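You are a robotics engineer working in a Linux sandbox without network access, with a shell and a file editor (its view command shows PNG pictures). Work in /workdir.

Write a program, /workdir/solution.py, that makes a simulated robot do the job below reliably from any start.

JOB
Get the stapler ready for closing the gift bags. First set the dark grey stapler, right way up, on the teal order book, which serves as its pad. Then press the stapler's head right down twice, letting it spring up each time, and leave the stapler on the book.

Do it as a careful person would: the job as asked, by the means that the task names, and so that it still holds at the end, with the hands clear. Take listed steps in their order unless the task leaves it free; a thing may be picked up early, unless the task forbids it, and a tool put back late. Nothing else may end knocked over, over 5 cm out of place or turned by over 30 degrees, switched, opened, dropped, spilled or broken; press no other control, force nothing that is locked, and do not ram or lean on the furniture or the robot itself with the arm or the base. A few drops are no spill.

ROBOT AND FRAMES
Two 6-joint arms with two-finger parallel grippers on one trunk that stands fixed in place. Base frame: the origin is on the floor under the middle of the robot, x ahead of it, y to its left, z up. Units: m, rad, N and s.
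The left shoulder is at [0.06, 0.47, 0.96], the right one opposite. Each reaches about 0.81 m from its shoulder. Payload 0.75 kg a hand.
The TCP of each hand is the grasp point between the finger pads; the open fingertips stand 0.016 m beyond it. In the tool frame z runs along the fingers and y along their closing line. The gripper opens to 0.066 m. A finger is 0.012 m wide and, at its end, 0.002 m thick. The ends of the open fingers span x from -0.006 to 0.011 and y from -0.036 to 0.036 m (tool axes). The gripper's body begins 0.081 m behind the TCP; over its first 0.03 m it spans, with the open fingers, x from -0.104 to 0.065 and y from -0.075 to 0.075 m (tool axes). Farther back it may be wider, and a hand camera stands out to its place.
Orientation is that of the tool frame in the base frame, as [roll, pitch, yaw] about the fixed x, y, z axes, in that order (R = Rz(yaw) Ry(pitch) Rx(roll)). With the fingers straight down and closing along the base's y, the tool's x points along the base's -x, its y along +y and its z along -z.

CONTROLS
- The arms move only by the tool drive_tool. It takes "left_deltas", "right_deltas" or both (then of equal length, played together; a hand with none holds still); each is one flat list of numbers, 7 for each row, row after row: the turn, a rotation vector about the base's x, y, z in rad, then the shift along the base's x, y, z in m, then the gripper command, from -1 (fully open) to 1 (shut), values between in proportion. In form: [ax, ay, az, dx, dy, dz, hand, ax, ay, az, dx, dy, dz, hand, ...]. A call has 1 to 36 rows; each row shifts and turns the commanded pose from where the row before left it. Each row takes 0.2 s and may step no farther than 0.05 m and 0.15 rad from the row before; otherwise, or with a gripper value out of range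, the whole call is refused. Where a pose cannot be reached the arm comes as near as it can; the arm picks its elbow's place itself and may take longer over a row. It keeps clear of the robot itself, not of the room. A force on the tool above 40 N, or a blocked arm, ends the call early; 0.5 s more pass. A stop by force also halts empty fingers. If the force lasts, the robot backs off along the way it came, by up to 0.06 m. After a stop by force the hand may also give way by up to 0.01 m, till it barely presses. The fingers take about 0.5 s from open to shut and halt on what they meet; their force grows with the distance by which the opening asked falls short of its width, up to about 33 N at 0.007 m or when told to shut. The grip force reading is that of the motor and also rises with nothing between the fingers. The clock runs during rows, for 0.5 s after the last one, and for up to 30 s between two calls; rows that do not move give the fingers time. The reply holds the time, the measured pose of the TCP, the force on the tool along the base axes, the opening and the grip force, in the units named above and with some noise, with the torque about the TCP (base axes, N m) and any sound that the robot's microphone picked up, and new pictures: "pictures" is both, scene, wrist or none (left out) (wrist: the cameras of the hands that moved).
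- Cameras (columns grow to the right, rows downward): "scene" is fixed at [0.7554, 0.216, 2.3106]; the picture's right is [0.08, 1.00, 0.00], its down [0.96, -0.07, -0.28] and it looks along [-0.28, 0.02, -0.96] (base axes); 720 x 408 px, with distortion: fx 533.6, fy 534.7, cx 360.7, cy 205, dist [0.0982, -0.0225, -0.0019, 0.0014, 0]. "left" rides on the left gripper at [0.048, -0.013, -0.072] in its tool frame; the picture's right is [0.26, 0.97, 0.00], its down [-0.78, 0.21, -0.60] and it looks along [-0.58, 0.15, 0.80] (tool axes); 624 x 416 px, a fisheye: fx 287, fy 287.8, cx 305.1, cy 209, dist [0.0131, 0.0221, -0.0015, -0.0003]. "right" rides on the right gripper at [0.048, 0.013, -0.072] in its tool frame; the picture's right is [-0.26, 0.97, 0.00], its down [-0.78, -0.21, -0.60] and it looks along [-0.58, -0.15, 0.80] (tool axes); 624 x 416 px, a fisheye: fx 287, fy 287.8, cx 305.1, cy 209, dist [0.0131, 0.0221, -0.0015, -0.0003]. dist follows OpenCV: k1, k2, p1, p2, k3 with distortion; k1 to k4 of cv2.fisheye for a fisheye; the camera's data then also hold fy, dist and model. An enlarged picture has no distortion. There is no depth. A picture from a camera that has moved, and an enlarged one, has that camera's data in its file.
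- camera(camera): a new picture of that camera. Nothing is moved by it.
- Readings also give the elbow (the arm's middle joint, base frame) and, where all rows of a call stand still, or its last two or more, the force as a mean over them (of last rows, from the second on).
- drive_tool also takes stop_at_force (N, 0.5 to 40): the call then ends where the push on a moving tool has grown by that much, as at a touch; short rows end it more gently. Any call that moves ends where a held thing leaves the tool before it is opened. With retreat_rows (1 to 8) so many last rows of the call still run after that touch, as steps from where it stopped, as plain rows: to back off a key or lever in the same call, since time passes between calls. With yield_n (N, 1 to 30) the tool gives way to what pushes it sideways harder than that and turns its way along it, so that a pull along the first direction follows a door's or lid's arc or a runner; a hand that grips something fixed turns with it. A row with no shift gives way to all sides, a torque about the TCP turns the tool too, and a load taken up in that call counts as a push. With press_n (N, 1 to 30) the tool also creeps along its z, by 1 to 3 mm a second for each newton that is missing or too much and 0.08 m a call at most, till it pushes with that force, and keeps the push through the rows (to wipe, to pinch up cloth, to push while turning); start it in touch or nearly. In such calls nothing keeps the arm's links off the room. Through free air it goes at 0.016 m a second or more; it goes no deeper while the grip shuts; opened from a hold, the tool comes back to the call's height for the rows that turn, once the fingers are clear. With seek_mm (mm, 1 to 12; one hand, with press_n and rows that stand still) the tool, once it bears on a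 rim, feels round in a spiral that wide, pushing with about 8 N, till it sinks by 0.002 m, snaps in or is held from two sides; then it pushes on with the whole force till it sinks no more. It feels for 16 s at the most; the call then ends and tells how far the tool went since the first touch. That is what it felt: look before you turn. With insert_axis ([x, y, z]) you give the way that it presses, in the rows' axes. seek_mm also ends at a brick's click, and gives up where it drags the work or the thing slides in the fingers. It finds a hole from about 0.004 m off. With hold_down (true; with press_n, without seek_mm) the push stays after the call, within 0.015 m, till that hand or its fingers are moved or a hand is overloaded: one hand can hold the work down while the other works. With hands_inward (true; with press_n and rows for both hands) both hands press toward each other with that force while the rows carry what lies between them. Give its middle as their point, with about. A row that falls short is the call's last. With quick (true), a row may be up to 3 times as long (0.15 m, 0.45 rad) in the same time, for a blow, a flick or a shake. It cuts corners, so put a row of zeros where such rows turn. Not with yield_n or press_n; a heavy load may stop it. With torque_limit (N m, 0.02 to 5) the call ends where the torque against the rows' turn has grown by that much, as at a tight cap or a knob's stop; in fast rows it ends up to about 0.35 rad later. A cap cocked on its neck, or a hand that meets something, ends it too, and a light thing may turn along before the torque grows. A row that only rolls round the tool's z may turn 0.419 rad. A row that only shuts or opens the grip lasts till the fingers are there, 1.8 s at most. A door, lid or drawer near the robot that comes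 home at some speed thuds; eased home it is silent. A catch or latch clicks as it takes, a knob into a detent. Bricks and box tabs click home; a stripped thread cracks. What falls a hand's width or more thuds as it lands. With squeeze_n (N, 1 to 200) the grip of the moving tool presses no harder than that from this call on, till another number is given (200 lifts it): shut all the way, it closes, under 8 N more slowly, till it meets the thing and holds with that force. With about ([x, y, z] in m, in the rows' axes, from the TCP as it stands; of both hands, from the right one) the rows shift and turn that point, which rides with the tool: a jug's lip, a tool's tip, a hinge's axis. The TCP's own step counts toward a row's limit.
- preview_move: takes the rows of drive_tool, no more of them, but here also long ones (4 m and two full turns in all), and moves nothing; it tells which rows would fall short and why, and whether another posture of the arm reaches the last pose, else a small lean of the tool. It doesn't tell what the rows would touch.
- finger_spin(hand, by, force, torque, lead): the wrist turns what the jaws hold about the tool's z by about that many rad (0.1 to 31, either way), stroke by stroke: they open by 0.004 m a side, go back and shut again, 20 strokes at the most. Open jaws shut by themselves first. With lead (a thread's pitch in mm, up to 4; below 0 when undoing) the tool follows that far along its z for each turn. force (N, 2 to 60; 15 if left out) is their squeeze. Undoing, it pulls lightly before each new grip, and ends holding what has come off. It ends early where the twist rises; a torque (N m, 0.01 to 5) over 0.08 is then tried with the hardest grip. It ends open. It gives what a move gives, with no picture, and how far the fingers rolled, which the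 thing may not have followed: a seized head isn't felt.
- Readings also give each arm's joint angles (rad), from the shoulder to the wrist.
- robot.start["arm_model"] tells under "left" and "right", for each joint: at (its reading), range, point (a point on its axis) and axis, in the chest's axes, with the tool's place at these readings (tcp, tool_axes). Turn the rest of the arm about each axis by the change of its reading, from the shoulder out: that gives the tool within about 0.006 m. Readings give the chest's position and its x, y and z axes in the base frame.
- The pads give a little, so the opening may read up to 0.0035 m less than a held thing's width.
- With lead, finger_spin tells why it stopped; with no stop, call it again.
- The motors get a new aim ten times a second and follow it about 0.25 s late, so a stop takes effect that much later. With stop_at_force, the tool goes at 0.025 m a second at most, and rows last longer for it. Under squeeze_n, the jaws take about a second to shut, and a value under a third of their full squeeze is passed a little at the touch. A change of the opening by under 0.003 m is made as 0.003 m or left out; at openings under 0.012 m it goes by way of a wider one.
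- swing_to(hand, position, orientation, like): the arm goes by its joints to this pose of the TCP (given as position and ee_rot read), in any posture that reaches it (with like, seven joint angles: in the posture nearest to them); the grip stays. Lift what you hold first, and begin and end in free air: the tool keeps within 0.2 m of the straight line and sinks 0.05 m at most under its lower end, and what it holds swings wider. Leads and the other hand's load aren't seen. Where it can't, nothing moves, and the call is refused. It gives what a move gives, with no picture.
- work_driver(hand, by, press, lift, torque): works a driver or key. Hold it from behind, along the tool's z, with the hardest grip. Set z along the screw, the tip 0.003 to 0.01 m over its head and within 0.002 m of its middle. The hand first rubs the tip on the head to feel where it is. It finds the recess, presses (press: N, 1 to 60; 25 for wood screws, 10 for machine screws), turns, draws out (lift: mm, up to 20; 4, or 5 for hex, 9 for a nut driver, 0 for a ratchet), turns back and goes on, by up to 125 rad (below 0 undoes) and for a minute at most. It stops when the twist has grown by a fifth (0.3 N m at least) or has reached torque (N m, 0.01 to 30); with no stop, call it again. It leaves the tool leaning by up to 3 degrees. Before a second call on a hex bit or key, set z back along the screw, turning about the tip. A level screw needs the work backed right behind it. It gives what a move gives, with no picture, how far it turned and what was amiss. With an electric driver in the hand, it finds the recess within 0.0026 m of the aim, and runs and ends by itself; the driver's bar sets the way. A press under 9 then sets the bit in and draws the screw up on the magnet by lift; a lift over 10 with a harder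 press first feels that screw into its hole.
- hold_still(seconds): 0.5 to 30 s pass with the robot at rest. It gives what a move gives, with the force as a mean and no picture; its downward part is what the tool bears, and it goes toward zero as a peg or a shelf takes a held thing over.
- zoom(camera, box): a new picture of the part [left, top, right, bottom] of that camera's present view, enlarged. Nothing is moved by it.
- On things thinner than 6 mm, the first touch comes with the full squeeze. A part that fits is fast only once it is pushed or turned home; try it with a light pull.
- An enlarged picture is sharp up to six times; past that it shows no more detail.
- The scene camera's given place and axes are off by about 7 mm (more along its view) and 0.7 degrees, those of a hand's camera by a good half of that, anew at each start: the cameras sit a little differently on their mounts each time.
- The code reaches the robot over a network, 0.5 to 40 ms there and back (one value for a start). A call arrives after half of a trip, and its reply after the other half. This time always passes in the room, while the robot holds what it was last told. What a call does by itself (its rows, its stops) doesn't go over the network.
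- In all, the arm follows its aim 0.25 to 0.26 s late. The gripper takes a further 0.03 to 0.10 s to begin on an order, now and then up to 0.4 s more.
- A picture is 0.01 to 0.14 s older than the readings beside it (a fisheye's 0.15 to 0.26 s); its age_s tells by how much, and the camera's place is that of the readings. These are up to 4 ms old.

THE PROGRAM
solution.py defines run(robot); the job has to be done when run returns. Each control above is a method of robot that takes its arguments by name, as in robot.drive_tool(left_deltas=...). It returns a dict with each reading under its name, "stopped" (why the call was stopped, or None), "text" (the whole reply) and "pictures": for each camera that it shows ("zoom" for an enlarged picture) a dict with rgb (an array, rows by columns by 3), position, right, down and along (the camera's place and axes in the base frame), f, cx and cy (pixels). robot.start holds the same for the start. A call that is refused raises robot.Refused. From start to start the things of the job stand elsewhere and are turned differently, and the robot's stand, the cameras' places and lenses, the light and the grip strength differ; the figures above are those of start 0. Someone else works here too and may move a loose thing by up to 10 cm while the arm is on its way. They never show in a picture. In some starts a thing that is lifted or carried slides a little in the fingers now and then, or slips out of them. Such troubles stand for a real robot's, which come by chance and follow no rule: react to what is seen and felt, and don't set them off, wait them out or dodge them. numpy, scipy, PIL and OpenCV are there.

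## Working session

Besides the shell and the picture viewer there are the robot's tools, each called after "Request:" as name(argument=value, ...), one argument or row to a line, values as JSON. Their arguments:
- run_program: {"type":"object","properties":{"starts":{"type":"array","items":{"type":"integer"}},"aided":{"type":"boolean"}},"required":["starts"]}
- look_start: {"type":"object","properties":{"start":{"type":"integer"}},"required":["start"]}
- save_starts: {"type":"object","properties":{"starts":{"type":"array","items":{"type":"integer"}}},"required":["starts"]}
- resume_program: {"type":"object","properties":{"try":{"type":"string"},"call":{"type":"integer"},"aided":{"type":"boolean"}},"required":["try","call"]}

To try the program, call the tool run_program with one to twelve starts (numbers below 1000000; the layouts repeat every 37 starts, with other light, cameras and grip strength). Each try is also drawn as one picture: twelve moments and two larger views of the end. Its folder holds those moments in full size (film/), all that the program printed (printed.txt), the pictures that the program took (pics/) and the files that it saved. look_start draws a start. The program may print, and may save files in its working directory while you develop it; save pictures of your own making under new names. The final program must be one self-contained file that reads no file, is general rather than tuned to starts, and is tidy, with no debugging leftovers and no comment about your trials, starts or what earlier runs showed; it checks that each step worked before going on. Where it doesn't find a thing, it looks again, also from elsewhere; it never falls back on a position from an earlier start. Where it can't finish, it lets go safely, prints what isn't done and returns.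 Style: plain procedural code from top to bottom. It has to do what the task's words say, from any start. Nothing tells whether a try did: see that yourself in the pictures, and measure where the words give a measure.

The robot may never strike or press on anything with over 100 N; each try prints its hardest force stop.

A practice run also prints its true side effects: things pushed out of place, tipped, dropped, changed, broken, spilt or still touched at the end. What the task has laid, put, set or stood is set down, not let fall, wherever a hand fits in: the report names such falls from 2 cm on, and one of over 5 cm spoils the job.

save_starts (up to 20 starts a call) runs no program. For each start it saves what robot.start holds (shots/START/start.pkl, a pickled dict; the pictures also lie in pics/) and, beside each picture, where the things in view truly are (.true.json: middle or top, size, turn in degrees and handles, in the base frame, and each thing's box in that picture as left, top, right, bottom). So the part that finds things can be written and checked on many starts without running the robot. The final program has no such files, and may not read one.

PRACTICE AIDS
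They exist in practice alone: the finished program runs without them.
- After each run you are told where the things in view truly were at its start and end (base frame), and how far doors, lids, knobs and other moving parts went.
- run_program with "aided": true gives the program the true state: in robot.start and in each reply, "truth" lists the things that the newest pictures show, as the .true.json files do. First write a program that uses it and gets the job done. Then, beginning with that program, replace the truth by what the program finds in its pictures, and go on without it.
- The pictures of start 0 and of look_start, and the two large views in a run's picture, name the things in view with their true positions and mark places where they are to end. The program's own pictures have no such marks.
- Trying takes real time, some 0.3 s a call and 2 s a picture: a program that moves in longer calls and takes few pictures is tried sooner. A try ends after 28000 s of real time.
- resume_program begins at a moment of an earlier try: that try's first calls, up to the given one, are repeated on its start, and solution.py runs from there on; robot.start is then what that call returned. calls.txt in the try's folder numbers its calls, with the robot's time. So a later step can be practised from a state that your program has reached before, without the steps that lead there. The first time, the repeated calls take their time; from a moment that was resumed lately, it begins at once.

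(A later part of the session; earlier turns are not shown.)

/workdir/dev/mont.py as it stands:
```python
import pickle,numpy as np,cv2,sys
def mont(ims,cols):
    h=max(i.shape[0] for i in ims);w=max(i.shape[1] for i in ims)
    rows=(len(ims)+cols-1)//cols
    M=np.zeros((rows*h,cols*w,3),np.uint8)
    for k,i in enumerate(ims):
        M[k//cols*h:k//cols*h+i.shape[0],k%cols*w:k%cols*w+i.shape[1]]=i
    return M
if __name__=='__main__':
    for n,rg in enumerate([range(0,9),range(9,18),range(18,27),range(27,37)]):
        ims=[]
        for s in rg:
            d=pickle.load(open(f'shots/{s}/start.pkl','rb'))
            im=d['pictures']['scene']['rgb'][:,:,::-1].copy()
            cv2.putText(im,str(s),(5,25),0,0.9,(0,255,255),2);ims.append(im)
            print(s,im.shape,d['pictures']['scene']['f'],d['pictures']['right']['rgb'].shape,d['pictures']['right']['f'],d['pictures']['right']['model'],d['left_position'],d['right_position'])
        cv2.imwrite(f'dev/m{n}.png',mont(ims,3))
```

View /workdir/dev/m0.png

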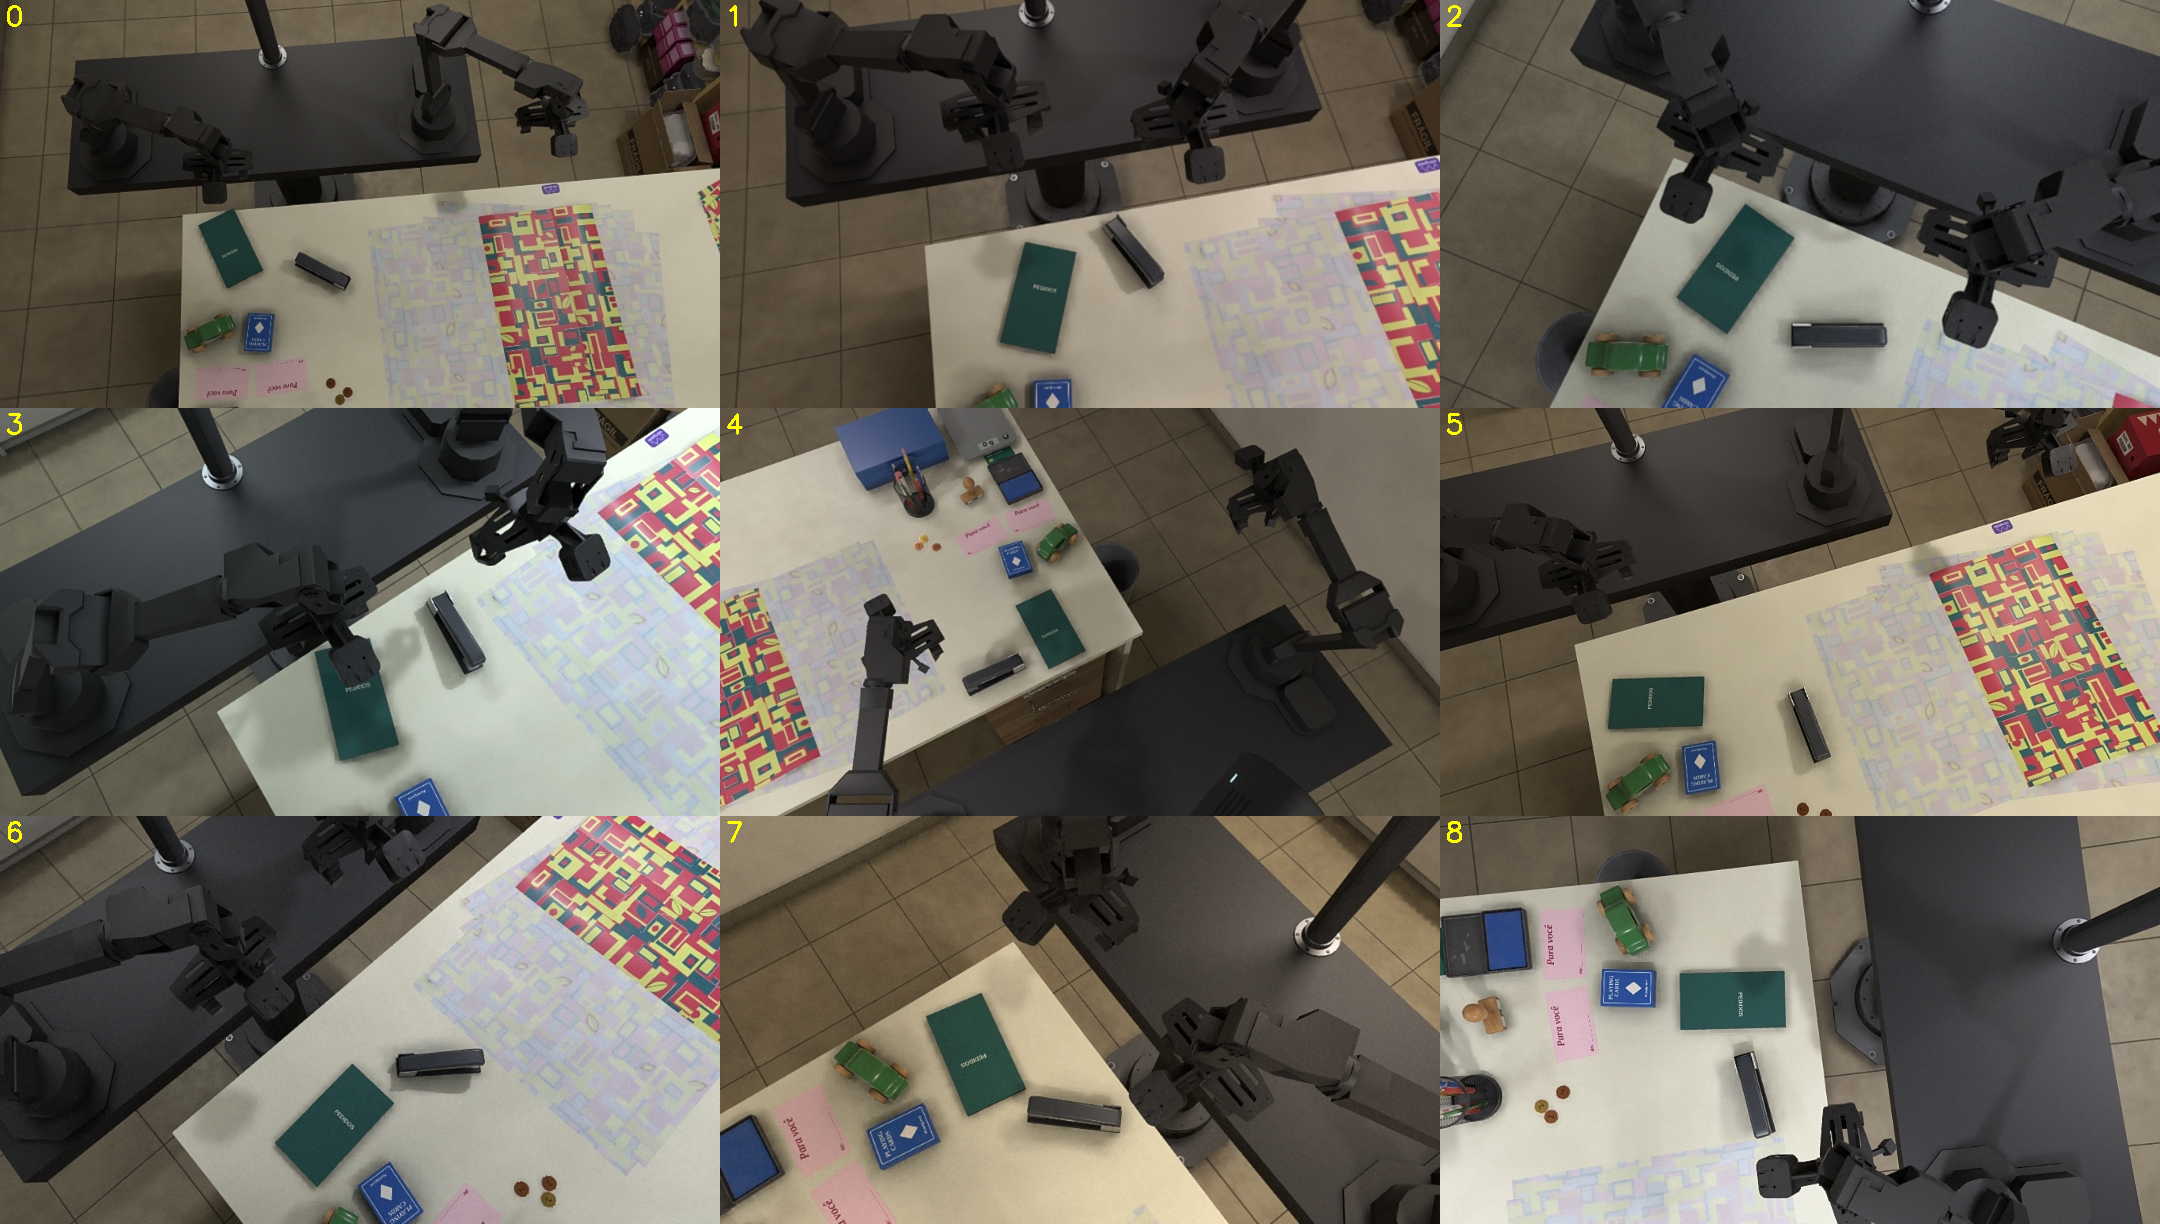

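View /workdir/dev/m1.png

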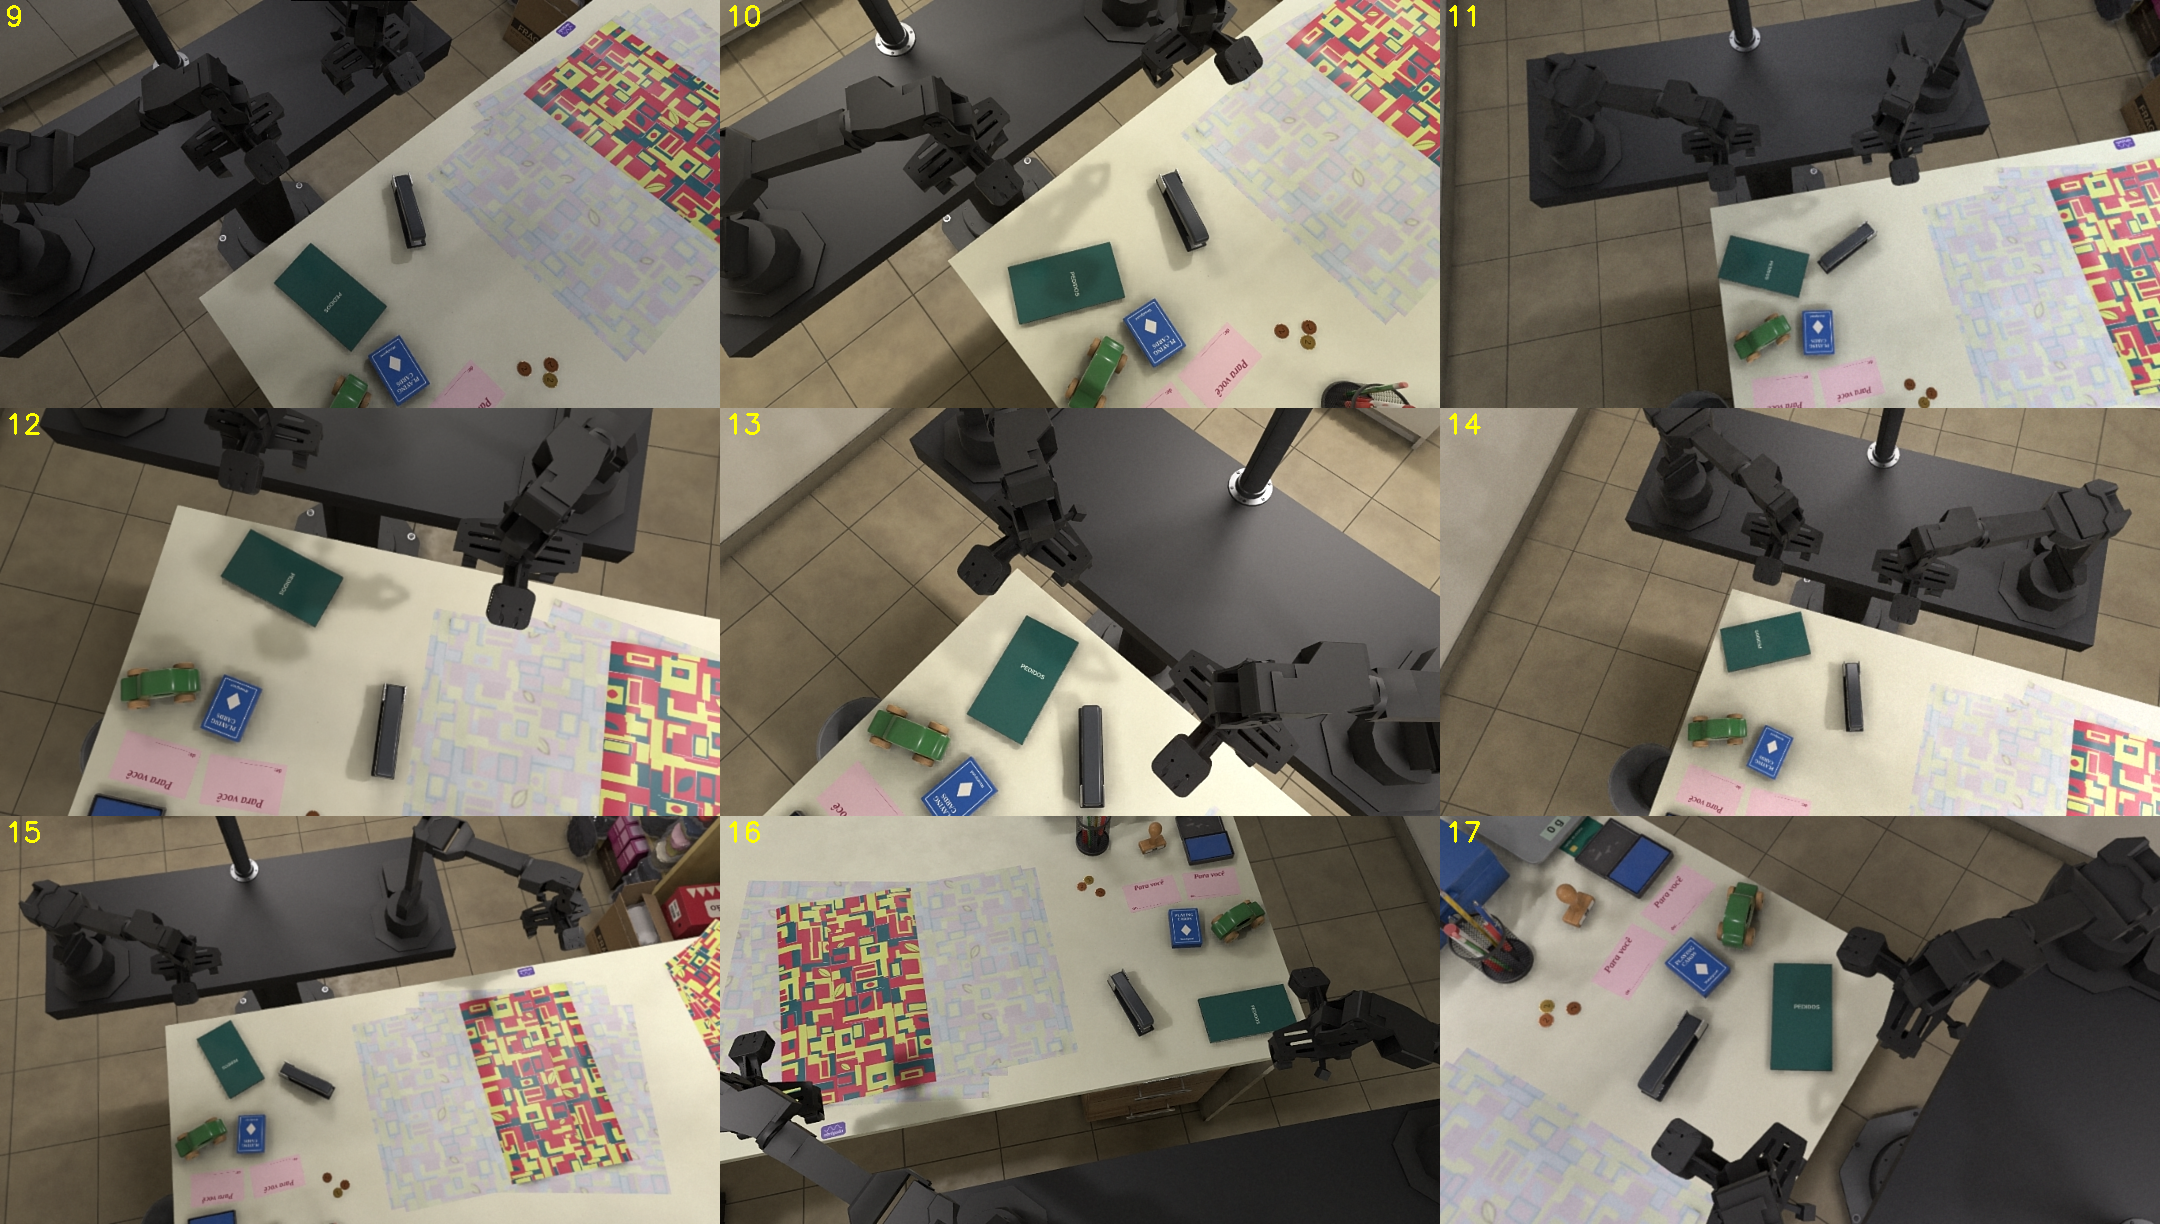

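View /workdir/dev/m3.png

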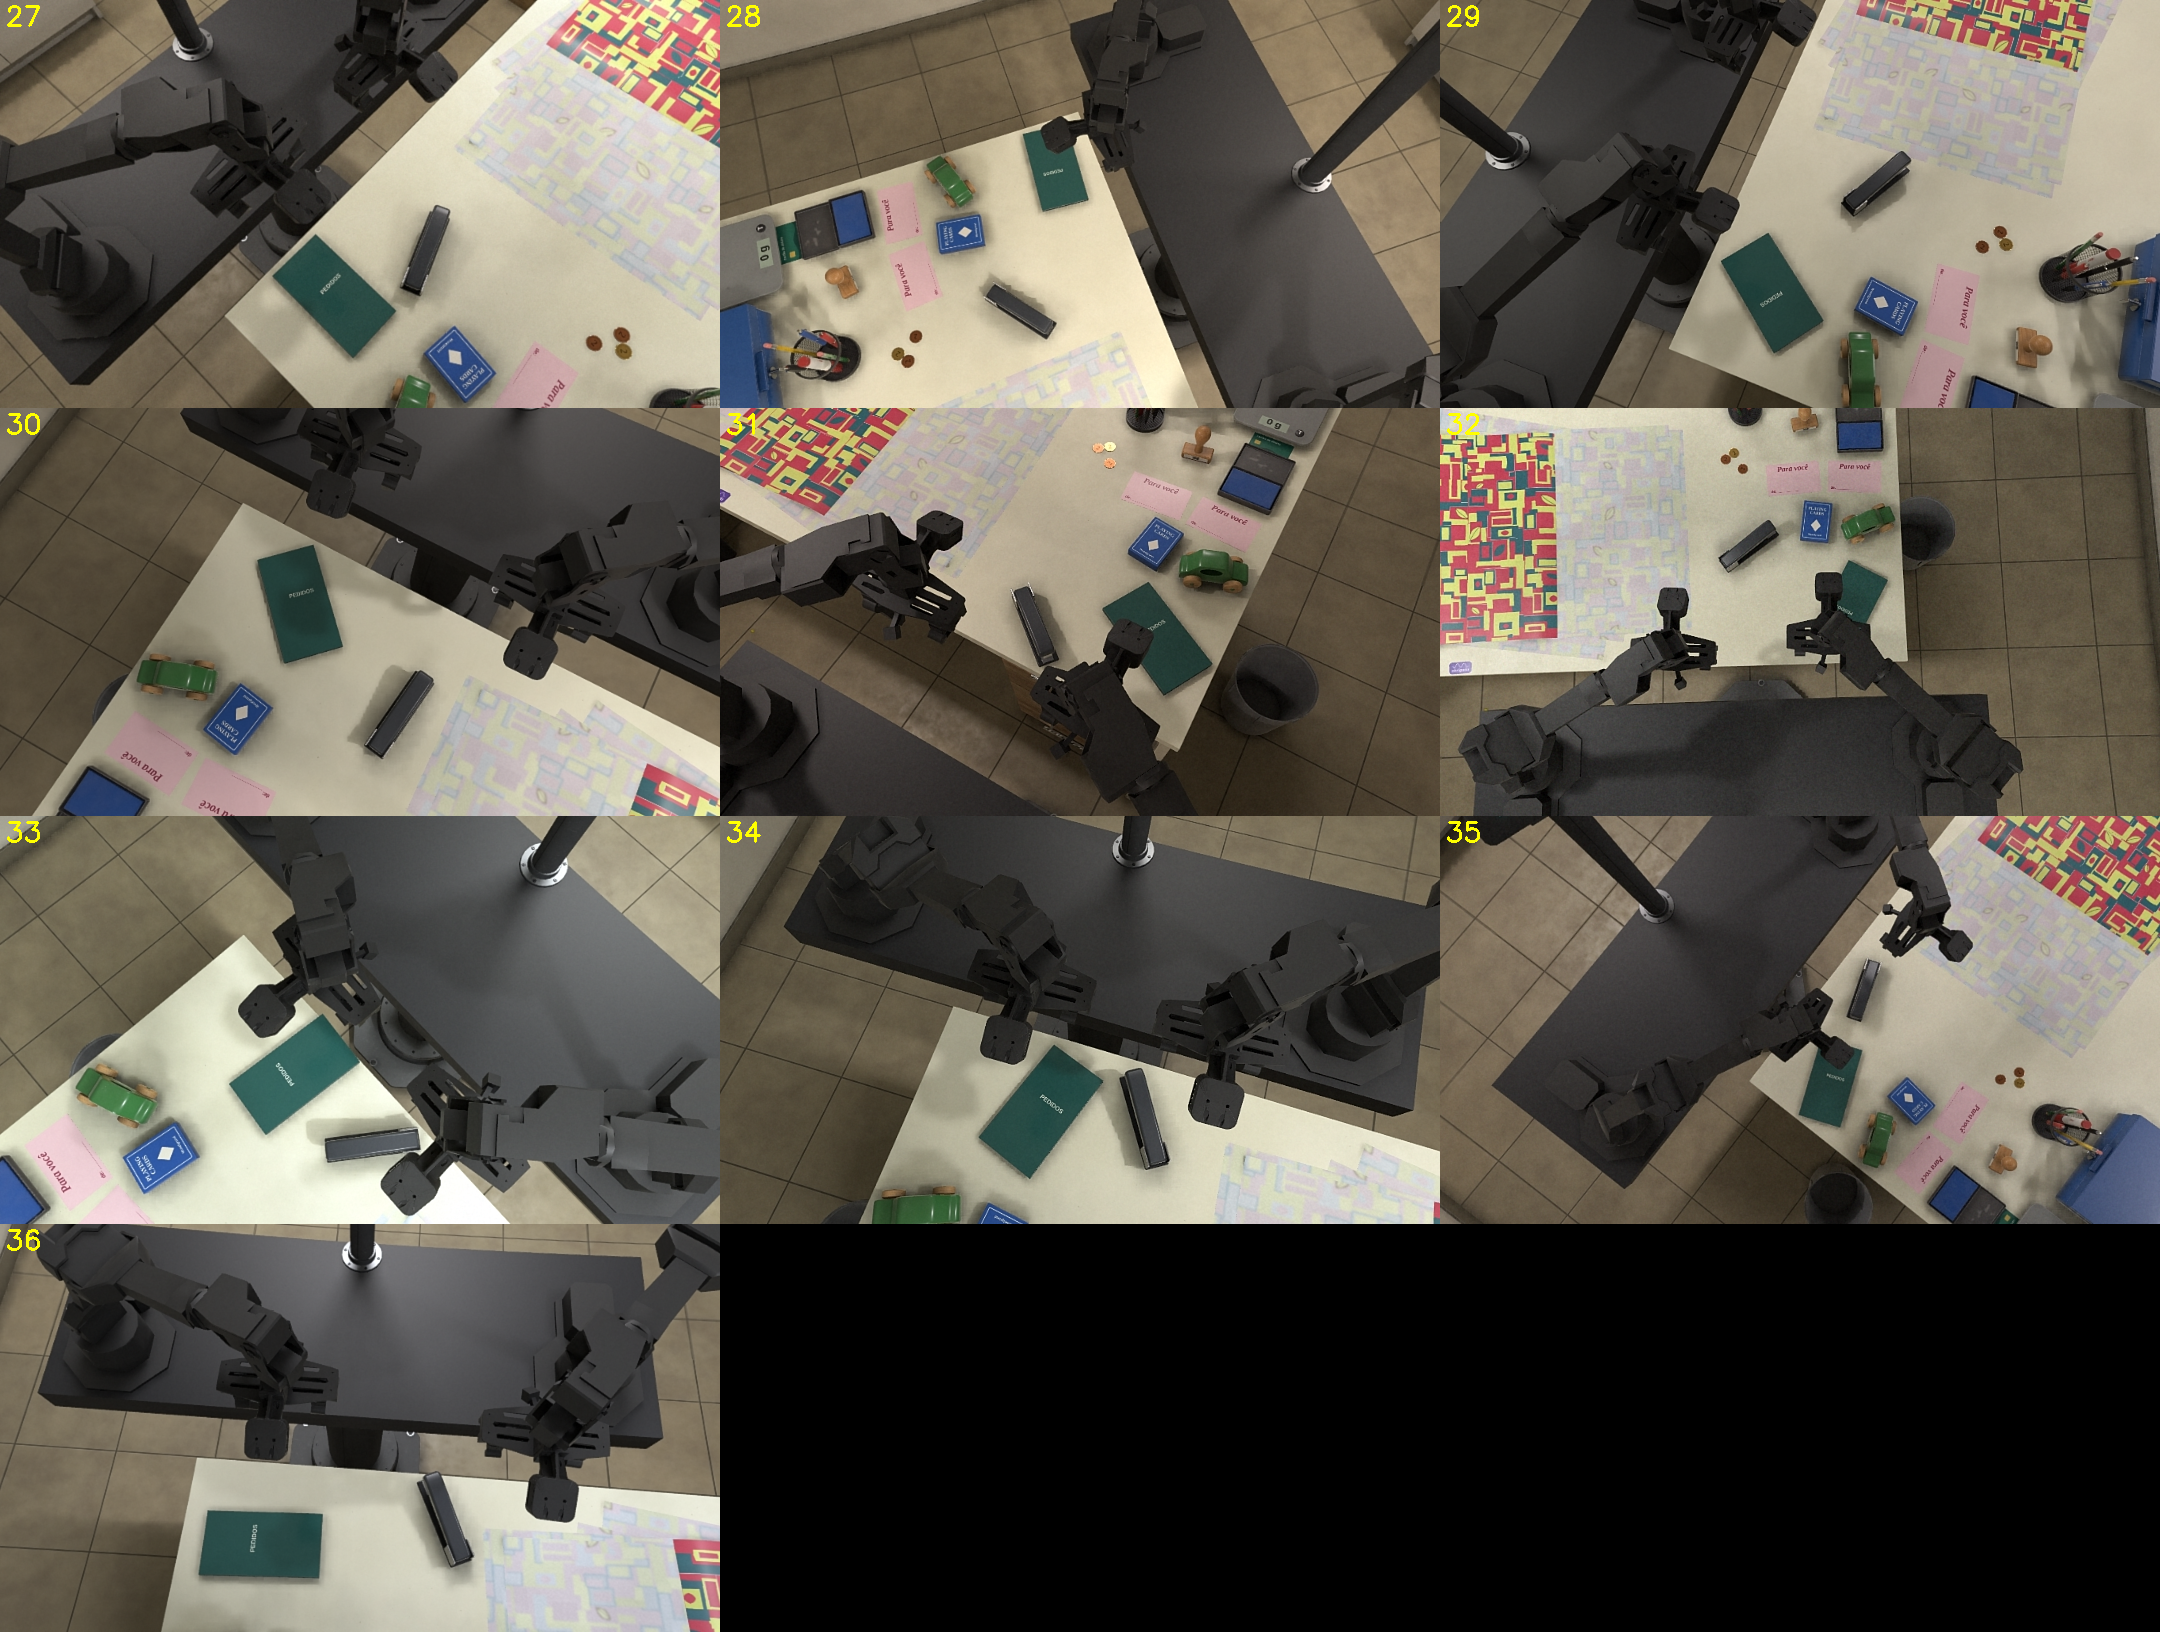

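```bash
cd /workdir; cat > dev/reach.py <<'E'
import pickle,json,numpy as np
SH={'L':np.array([.06,.47,.96]),'R':np.array([.06,-.47,.96])}
def wd(a,p,ax,lean):
    z=np.array([np.cos(ax)*np.sin(lean),np.sin(ax)*np.sin(lean),-np.cos(lean)])
    return np.linalg.norm(p-0.2*z-SH[a])
for s in range(37):
    T={x['name']:x for x in json.load(open(f'shots/{s}/pics/000_scene.true.json'))['things']}
    st=T['dark grey stapler'];b=T['teal order book']
    sp=np.array(st['centre']);sa=np.radians(st['yaw']+90);bp=np.array(b['centre'])+[0,0,.02];ba=np.radians(b['yaw']+90)
    out=f'{s:2d} '
    for a in 'LR':
        for nm,p,ax in(('S',sp,sa),('B',bp,ba)):
            out+=f'{a}{nm} '+' '.join('%.3f'%min(wd(a,p,ax+k*np.pi,np.radians(l)) for k in(0,1)) for l in(0,20,35,45))+' | '
    print(out)
E
python3 dev/reach.py
```

```text
 0 LS 0.591 0.583 0.579 0.577 | LB 0.714 0.705 0.699 0.696 | RS 0.755 0.686 0.636 0.605 | RB 0.529 0.466 0.419 0.389 | 
 1 LS 0.568 0.546 0.531 0.523 | LB 0.738 0.678 0.635 0.609 | RS 0.707 0.647 0.604 0.578 | RB 0.605 0.574 0.553 0.541 | 
 2 LS 0.602 0.540 0.493 0.465 | LB 0.728 0.680 0.646 0.625 | RS 0.707 0.674 0.651 0.638 | RB 0.548 0.509 0.482 0.466 | 
 3 LS 0.470 0.415 0.374 0.349 | LB 0.625 0.573 0.535 0.512 | RS 0.738 0.718 0.705 0.698 | RB 0.564 0.545 0.532 0.525 | 
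 4 LS 0.434 0.385 0.350 0.328 | LB 0.591 0.554 0.527 0.512 | RS 0.722 0.658 0.611 0.583 | RB 0.599 0.562 0.536 0.521 | 
 5 LS 0.639 0.578 0.534 0.506 | LB 0.702 0.663 0.636 0.620 | RS 0.918 0.872 0.839 0.820 | RB 0.621 0.562 0.519 0.492 | 
 6 LS 0.649 0.649 0.649 0.649 | LB 0.765 0.707 0.665 0.640 | RS 0.742 0.673 0.623 0.592 | RB 0.575 0.537 0.510 0.495 | 
 7 LS 0.587 0.520 0.469 0.438 | LB 0.775 0.725 0.690 0.668 | RS 0.632 0.624 0.619 0.617 | RB 0.555 0.507 0.472 0.451 | 
 8 LS 0.489 0.444 0.412 0.392 | LB 0.612 0.562 0.526 0.504 | RS 0.802 0.748 0.710 0.687 | RB 0.675 0.639 0.613 0.598 | 
 9 LS 0.552 0.484 0.433 0.401 | LB 0.722 0.688 0.664 0.650 | RS 0.781 0.776 0.773 0.771 | RB 0.637 0.580 0.537 0.512 | 
10 LS 0.563 0.496 0.446 0.415 | LB 0.700 0.671 0.651 0.640 | RS 0.817 0.800 0.789 0.783 | RB 0.613 0.549 0.501 0.471 | 
11 LS 0.546 0.484 0.437 0.409 | LB 0.685 0.654 0.633 0.621 | RS 0.763 0.730 0.708 0.695 | RB 0.621 0.557 0.509 0.480 | 
12 LS 0.641 0.581 0.538 0.511 | LB 0.632 0.589 0.559 0.541 | RS 0.897 0.850 0.817 0.797 | RB 0.588 0.524 0.477 0.448 | 
13 LS 0.536 0.533 0.532 0.531 | LB 0.647 0.625 0.610 0.601 | RS 0.705 0.639 0.591 0.561 | RB 0.567 0.514 0.475 0.452 | 
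14 LS 0.593 0.561 0.538 0.525 | LB 0.724 0.655 0.604 0.572 | RS 0.718 0.662 0.622 0.598 | RB 0.520 0.504 0.493 0.487 | 
15 LS 0.621 0.620 0.619 0.619 | LB 0.695 0.681 0.672 0.668 | RS 0.763 0.693 0.643 0.612 | RB 0.567 0.504 0.458 0.429 | 
16 LS 0.580 0.543 0.517 0.502 | LB 0.720 0.661 0.618 0.592 | RS 0.741 0.687 0.648 0.625 | RB 0.524 0.477 0.444 0.424 | 
17 LS 0.637 0.598 0.570 0.554 | LB 0.649 0.580 0.530 0.498 | RS 0.829 0.780 0.745 0.725 | RB 0.616 0.595 0.581 0.573 | 
18 LS 0.482 0.470 0.462 0.458 | LB 0.695 0.633 0.588 0.560 | RS 0.735 0.666 0.615 0.585 | RB 0.505 0.457 0.423 0.402 | 
19 LS 0.619 0.594 0.577 0.567 | LB 0.606 0.602 0.599 0.598 | RS 0.797 0.736 0.691 0.665 | RB 0.590 0.525 0.476 0.446 | 
20 LS 0.449 0.384 0.334 0.302 | LB 0.661 0.640 0.626 0.618 | RS 0.763 0.730 0.707 0.693 | RB 0.611 0.551 0.508 0.481 | 
21 LS 0.697 0.634 0.588 0.561 | LB 0.775 0.731 0.700 0.681 | RS 0.729 0.707 0.692 0.684 | RB 0.490 0.433 0.390 0.363 | 
22 LS 0.640 0.571 0.521 0.489 | LB 0.650 0.605 0.573 0.554 | RS 0.798 0.797 0.796 0.796 | RB 0.586 0.550 0.525 0.510 | 
23 LS 0.641 0.594 0.561 0.541 | LB 0.695 0.692 0.690 0.689 | RS 0.629 0.591 0.564 0.548 | RB 0.482 0.422 0.377 0.348 | 
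24 LS 0.587 0.540 0.506 0.486 | LB 0.671 0.655 0.644 0.638 | RS 0.737 0.692 0.661 0.642 | RB 0.603 0.534 0.483 0.451 | 
25 LS 0.567 0.530 0.505 0.489 | LB 0.692 0.689 0.686 0.685 | RS 0.717 0.666 0.631 0.609 | RB 0.596 0.529 0.479 0.448 | 
26 LS 0.523 0.456 0.405 0.374 | LB 0.714 0.697 0.685 0.679 | RS 0.734 0.709 0.692 0.682 | RB 0.629 0.562 0.512 0.481 | 
27 LS 0.692 0.628 0.580 0.552 | LB 0.785 0.751 0.727 0.714 | RS 0.628 0.599 0.579 0.568 | RB 0.484 0.432 0.394 0.370 | 
28 LS 0.621 0.553 0.504 0.473 | LB 0.741 0.681 0.637 0.611 | RS 0.748 0.734 0.724 0.719 | RB 0.450 0.401 0.364 0.342 | 
29 LS 0.608 0.606 0.606 0.606 | LB 0.706 0.640 0.593 0.564 | RS 0.824 0.756 0.706 0.676 | RB 0.563 0.554 0.548 0.545 | 
30 LS 0.623 0.567 0.526 0.501 | LB 0.754 0.737 0.725 0.718 | RS 0.727 0.691 0.666 0.652 | RB 0.510 0.442 0.390 0.358 | 
31 LS 0.542 0.539 0.537 0.536 | LB 0.741 0.717 0.700 0.691 | RS 0.716 0.647 0.597 0.566 | RB 0.629 0.564 0.517 0.488 | 
32 LS 0.720 0.651 0.601 0.570 | LB 0.832 0.777 0.738 0.714 | RS 0.664 0.657 0.654 0.652 | RB 0.427 0.396 0.373 0.360 | 
33 LS 0.483 0.416 0.365 0.333 | LB 0.617 0.573 0.542 0.523 | RS 0.731 0.723 0.717 0.715 | RB 0.603 0.568 0.544 0.529 | 
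34 LS 0.460 0.447 0.438 0.434 | LB 0.597 0.541 0.501 0.476 | RS 0.718 0.662 0.621 0.597 | RB 0.603 0.587 0.576 0.570 | 
35 LS 0.469 0.406 0.359 0.329 | LB 0.682 0.614 0.564 0.534 | RS 0.696 0.647 0.612 0.592 | RB 0.557 0.528 0.508 0.496 | 
36 LS 0.473 0.445 0.427 0.416 | LB 0.726 0.667 0.624 0.599 | RS 0.748 0.696 0.659 0.637 | RB 0.558 0.516 0.485 0.468 | 
```

```bash
cd /workdir; cat > solution.py <<'E'
import numpy as np, cv2, pickle
from scipy.spatial.transform import Rotation as Rot

def pose(r,h): return np.array(r[h+'_position']), Rot.from_euler('xyz',r[h+'_ee_rot']).as_matrix()
def toolR(heading,lean):
    return Rot.from_euler('z',heading).as_matrix()@Rot.from_euler('y',-lean).as_matrix()@np.diag([-1.,1,-1])
def run(robot):
    r=robot.start
    print(r['truth'])
    T={t['name']:t for t in r['truth']} if isinstance(r['truth'],list) else r['truth']
    z=robot.zoom(camera='scene',box=[270,240,380,305])
    print({k:(v if k!='rgb' else v.shape) for k,v in z['pictures']['zoom'].items()}, z.keys())
    log=[]
    def go(h,p,R,g=-1,pic='none',extra=2):
        nonlocal r
        p0,R0=pose(r,h)
        d=np.array(p)-p0; w=Rot.from_matrix(R@R0.T).as_rotvec()
        n=int(max(1,np.ceil(np.linalg.norm(d)/0.03),np.ceil(np.linalg.norm(w)/0.12)))
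        rows=[[*(w/n),*(d/n),g]]*n+[[0,0,0,0,0,0,g]]*extra
        r=robot.drive_tool(**{h+'_deltas':[float(x) for row in rows for x in row]},pictures=pic)
        p1,R1=pose(r,h)
        print('go',h,np.round(p,3),'err',np.round(p1-p,4),np.round(np.degrees(Rot.from_matrix(R1@R.T).as_rotvec()),1),'F',r[h+'_contact_force'],r['stopped'],r['time'])
        log.append(r)
    go('left',[0.36,0.25,1.08],toolR(-0.7,0),pic='both')
    print(r['text'])
    go('left',[0.42,0.19,1.03],toolR(-0.7,0),pic='wrist')
    go('left',[0.42,0.19,1.03],toolR(-0.7,0))
    go('left',[0.42,0.19,1.03],toolR(-0.7,0))
    go('left',[0.45,0.16,0.98],toolR(-0.56,0.3),pic='both')
    z=robot.zoom(camera='left',box=[150,80,480,300])
    print({k:(v if k!='rgb' else v.shape) for k,v in z['pictures']['zoom'].items()}, z.keys())
    go('left',[0.45,0.16,0.98],toolR(-0.56,0.3),g=1,pic='wrist',extra=5)
    go('left',[0.45,0.16,1.05],toolR(-0.56,0.3),g=-1)
    go('left',[0.3,0.4,1.12],toolR(0,0),g=-1)
    go('right',[0.40,0.0,1.06],toolR(0.95,0.3),pic='wrist')
    go('right',[0.45,0.05,1.0],toolR(1.0,0.5),pic='both')
    print(robot.preview_move(right_deltas=[0,0,0,0.05,0.07,-0.06,-1])['text'])
    pickle.dump(log,open('log.pkl','wb'))
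E
```

```text
(no output)
```

Request:
run_program(
  starts=[0],
  aided=true,
)

```text
start 0: the program ran to its end; ended at 20 s after 13 calls; force stops 0; side effects: none; picture: runs/003_start0/film.png
truly, at the start (base frame, m): dark grey stapler middle [0.5, 0.118, 0.937], turned -32.0 degrees; teal order book middle [0.414, -0.122, 0.924], turned -67.0 degrees; stapler head middle [0.498, 0.115, 0.952], turned to -0.0 degrees (shut 0.0, open 8.0); toy car middle [0.63, -0.17, 0.951], turned -70.0 degrees; pack of cards middle [0.64, -0.05, 0.929], turned -98.0 degrees; wrapping paper sheet middle [0.606, 0.663, 0.92], its own corners [[0.404, 0.949, 0.92], [0.333, 0.444, 0.923], [0.808, 0.377, 0.92], [0.879, 0.882, 0.92]], 100% lying open; folded wrapping sheet middle [0.623, 0.71, 0.923], its own corners [[0.382, 0.738, 0.922], [0.38, 0.793, 0.921], [0.86, 0.807, 0.922], [0.862, 0.751, 0.922]], 47% lying open
truly, at the end (base frame, m): dark grey stapler middle [0.5, 0.118, 0.937], turned -32.0 degrees; teal order book middle [0.414, -0.122, 0.924], turned -67.0 degrees; stapler head middle [0.498, 0.115, 0.952], turned to -0.0 degrees (shut 0.0, open 8.0); pack of cards middle [0.64, -0.05, 0.929], turned -98.0 degrees; toy car middle [0.63, -0.17, 0.951], turned -70.0 degrees; gift card middle [0.75, 0.0, 0.92], turned -86.0 degrees; coin middle [0.776, 0.12, 0.921], turned -10.0 degrees; gift card middle [0.75, -0.145, 0.92], turned -93.0 degrees; coin middle [0.8, 0.16, 0.921], turned -90.0 degrees; coin middle [0.815, 0.14, 0.921], turned -50.0 degrees; wrapping paper sheet middle [0.625, 0.562, 0.921], its own corners [[0.375, 0.864, 0.92], [0.396, 0.244, 0.92], [0.875, 0.26, 0.92], [0.855, 0.88, 0.921]], 100% lying open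; rubber stamp middle [0.88, -0.03, 0.959], turned -80.0 degrees; wrapping paper sheet middle [0.635, 0.594, 0.921], its own corners [[0.383, 0.895, 0.92], [0.407, 0.276, 0.925], [0.886, 0.294, 0.92], [0.863, 0.913, 0.921]], 100% lying open; pen middle [0.896, 0.095, 0.995], turned 29.0 degrees; pencil middle [0.893, 0.126, 1.009], turned -29.0 degrees
truly, parts that move: stapler head turns from 0 (shut) to 8 (open) degrees: -0 at the start, -0 to -0 on the way, -0 at the end; top counter unit drawer slides from 0 (shut) to 455 (open) mm: 0 at the start, 0 to 0 on the way, 0 at the end
ict_keys(['stopped', 'text', '6.36 times; it has an f, cx and cy of its own', 'truth', 'pictures'])
go left [0.36 0.25 1.08] err [-0.0018  0.002  -0.0016] [ 0.7  0.3 -0.1] F [-12.0, 9.5, -8.7] None 4.0
time: 4.0
left_position: [0.3582, 0.252, 1.0784]
left_ee_rot: [3.136, -0.011, 2.44]
left_contact_force: [-12.0, 9.5, -8.7]
left_mean force: [-11.53, 9.36, -9.15]
left_wrist_torque: [-0.06, 0.06, -0.03]
left_grip_width: 0.0659
left_finger_force: 0.2
left_joint angles: [0.634, 0.042, 0.0, 1.459, -0.005, 1.651, -0.068]
left_elbow: [0.1181, 0.427, 1.257]
right_position: [0.2756, -0.0883, 1.106]
right_ee_rot: [-3.132, -0.009, -3.14]
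right_contact_force: [-4.4, -8.1, -7.1]
right_mean force: [-4.15, -8.03, -6.34]
right_wrist_torque: [0.27, -0.21, 0.05]
right_grip_width: 0.0659
right_finger_force: 0.0
right_joint angles: [1.056, 0.325, 0.0, 0.976, 0.003, 1.855, 1.054]
right_elbow: [0.135, -0.3379, 1.2252]
left joints allow a turn about the tool's z of: [2.967, -2.967]
chest position: [-0.0001, -0.0001, 0.96]
chest axes: [[1.0, 0.0, 0.0], [0.0, 1.0, 0.0], [0.0, 0.0, 1.0]]
go left [0.42 0.19 1.03] err [-0.0002 -0.0002 -0.0021] [ 0.4 -0.1 -0.1] F [-16.2, 13.4, -7.8] None 5.7
go left [0.42 0.19 1.03] err [ 0.0003 -0.0014 -0.0004] [ 0.  -0.1 -0.1] F [-15.6, 11.7, -9.2] None 6.9
go left [0.42 0.19 1.03] err [ 0.0005 -0.0015 -0.0003] [-0.3  0.1  0.2] F [-7.1, 4.5, -3.5] None 8.0
go left [0.45 0.16 0.98] err [-0.0004  0.0015 -0.0113] [0.9 0.9 0.2] F [18.0, -13.6, 2.1] None 9.5
{'position': array([0.3858, 0.1855, 1.0248]), 'right': array([ 0.3018,  0.9511, -0.066 ]), 'down': array([ 0.5992, -0.1354,  0.7891]), 'along': array([ 0.7415, -0.2776, -0.6108]), 'f': 450.4, 'cx': 288.4, 'cy': 351.5, 'age_s': 0.187, 'rgb': (624, 624, 3)} dict_keys(['stopped', 'text', '1.57 times; it has an f, cx and cy of its own', 'truth', 'pictures'])
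go left [0.45 0.16 0.98] err [-0.0008  0.0014 -0.0055] [ 0.5  0.6 -0.1] F [-2.2, 2.1, -9.0] None 11.3
go left [0.45 0.16 1.05] err [ 0.0023 -0.0026  0.0023] [-0.  -0.1  0.3] F [-3.6, 2.7, -9.4] None 12.8
go left [0.3  0.4  1.12] err [ 0.0028 -0.0004  0.0181] [-0.1 -1.9 -0.2] F [9.8, -4.1, 9.0] None 15.8
go right [0.4  0.   1.06] err [-0.0018 -0.0015  0.    ] [0.1 1.1 0.4] F [-10.8, -12.7, -6.0] None 18.5
go right [0.45 0.05 1.  ] err [-0.0006 -0.0025 -0.0042] [-0.2  0.6 -0.2] F [-18.6, -22.5, -6.8] None 20.2
right hand would fall short: row 1 (row 1: the arm is stretched; short by 0.082 m and 0.0 rad; no clear posture reaches the last pose from here)
```

```bash
cd /workdir; ls runs/003_start0 runs/003_start0/pics; head -c 2500 runs/003_start0/printed.txt; cat runs/003_start0/calls.txt | cut -c1-200
```

```text
runs/003_start0:
calls.txt
film
film.png
log.pkl
pics
printed.txt
solution.py

runs/003_start0/pics:
000_left.json
000_left.png
000_right.json
000_right.png
000_scene.json
000_scene.png
001_zoom.json
001_zoom.png
002_left.json
002_left.png
002_scene.json
002_scene.png
003_left.json
003_left.png
006_left.json
006_left.png
006_scene.json
006_scene.png
007_zoom.json
007_zoom.png
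008_left.json
008_left.png
012_right.json
012_right.png
013_right.json
013_right.png
013_scene.json
013_scene.png
[{'name': 'dark grey stapler', 'centre': [0.5, 0.118, 0.937], 'size': [0.038, 0.15, 0.035], 'yaw': -32.0, 'tilt': 0, 'foot_top_z': [0.92, 0.955]}, {'name': 'teal order book', 'centre': [0.414, -0.122, 0.924], 'size': [0.102, 0.19, 0.009], 'yaw': -67.0, 'tilt': 0, 'foot_top_z': [0.92, 0.929]}, {'name': 'stapler head', 'centre': [0.498, 0.115, 0.952], 'moves': 'turns', 'axis': [0.85, -0.53, 0.0], 'pivot': [0.532, 0.169, 0.939], 'now': -0.0, 'shut_open': [0.0, 8.0]}, {'name': 'toy car', 'centre': [0.63, -0.17, 0.951], 'size': [0.125, 0.062, 0.062], 'yaw': -70.0, 'tilt': 0, 'foot_top_z': [0.92, 0.982]}, {'name': 'pack of cards', 'centre': [0.64, -0.05, 0.929], 'size': [0.066, 0.092, 0.019], 'yaw': -98.0, 'tilt': 0, 'foot_top_z': [0.92, 0.939]}, {'name': 'wrapping paper sheet', 'centre': [0.606, 0.663, 0.92], 'corners': [[0.879, 0.882, 0.92], [0.404, 0.949, 0.92], [0.333, 0.444, 0.923], [0.808, 0.377, 0.92]], 'top_z': 0.923, 'own_corners': [[0.404, 0.949, 0.92], [0.333, 0.444, 0.923], [0.808, 0.377, 0.92], [0.879, 0.882, 0.92]], 'lies_open': 1.0}, {'name': 'folded wrapping sheet', 'centre': [0.623, 0.71, 0.923], 'corners': [[0.867, 0.568, 0.921], [0.859, 0.848, 0.921], [0.379, 0.835, 0.921], [0.387, 0.555, 0.922]], 'top_z': 0.929, 'own_corners': [[0.382, 0.738, 0.922], [0.38, 0.793, 0.921], [0.86, 0.807, 0.922], [0.862, 0.751, 0.922]], 'lies_open': 0.47}]
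{'position': array([0.7554, 0.216 , 2.3106]), 'right': array([0.0767, 0.9971, 0.    ]), 'down': array([ 0.9565, -0.0736, -0.2824]), 'along': array([-0.2816,  0.0217, -0.9593]), 'f': 3393.3, 'cx': 586.4, 'cy': -221.9, 'age_s': 0.02, 'rgb': (411, 720, 3)} dict_keys(['stopped', 'text', '6.36 times; it has an f, cx and cy of its own', 'truth', 'pictures'])
go left [0.36 0.25 1.08] err [-0.0018  0.002  -0.0016] [ 0.7  0.3 -0.1] F [-12.0, 9.5, -8.7] None 4.0
time: 4.0
left_position: [0.3582, 0.252, 1.0784]
left_ee_rot: [3.136, -0.011, 2.44]
left_contact_force: [-12.0, 9.5, -8.7]
left_mean force: [-11.53, 9.36, -9.15]
left_wrist_torque: [-0.06, 0.06, -0.03]
left_grip_width: 0.0659
left_finger_force: 0.2
left_joint angles: [0.634, 0.042, 0.0, 1.459, -0.005, 1.651, -0.068]
left_elbow: [0.1181, 0.427, 1.257]
right_position: [0.2756, -0.0883, 1.106]
right_ee_rot: [-3.132, -0.009, -3.14]
right_contact_force: [-4.4, -8.1, -7.1]
right_mean force: [-4.15, -8.03, -6.34]
right_wrist_torque: [0.27, -0.21, 0.05]
right_grip_width: 0.0659
right_finger_force: 0.0
right_joint angles: [1.056, 0.325, 0.0, 0.976, 0.003, 1.855, 1.054]
r1 0.1 s zoom
2 4.0 s drive_tool
3 5.7 s drive_tool
4 6.9 s drive_tool
5 8.0 s drive_tool
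6 9.5 s drive_tool
7 9.6 s zoom
8 11.3 s drive_tool
9 12.8 s drive_tool
10 15.8 s drive_tool
11 18.5 s drive_tool
12 20.2 s drive_tool
13 20.3 s preview_move
```

```bash
cd /workdir; cat > dev/m.py <<'E'
import sys,cv2
sys.path.insert(0,'dev')
from mont import mont
cols=int(sys.argv[1]);ims=[]
for f in sys.argv[2:]:
    im=cv2.imread(f);cv2.putText(im,'/'.join(f.split('/')[-3::2]),(5,15),0,0.5,(0,255,255),1);ims.append(im)
cv2.imwrite('dev/v.png',mont(ims,cols))
E
cd /workdir; P=runs/003_start0/pics; python3 dev/m.py 3 $P/001_zoom.png $P/002_left.png $P/003_left.png $P/006_left.png $P/008_left.png $P/013_right.png
```

```text
(no output)
```

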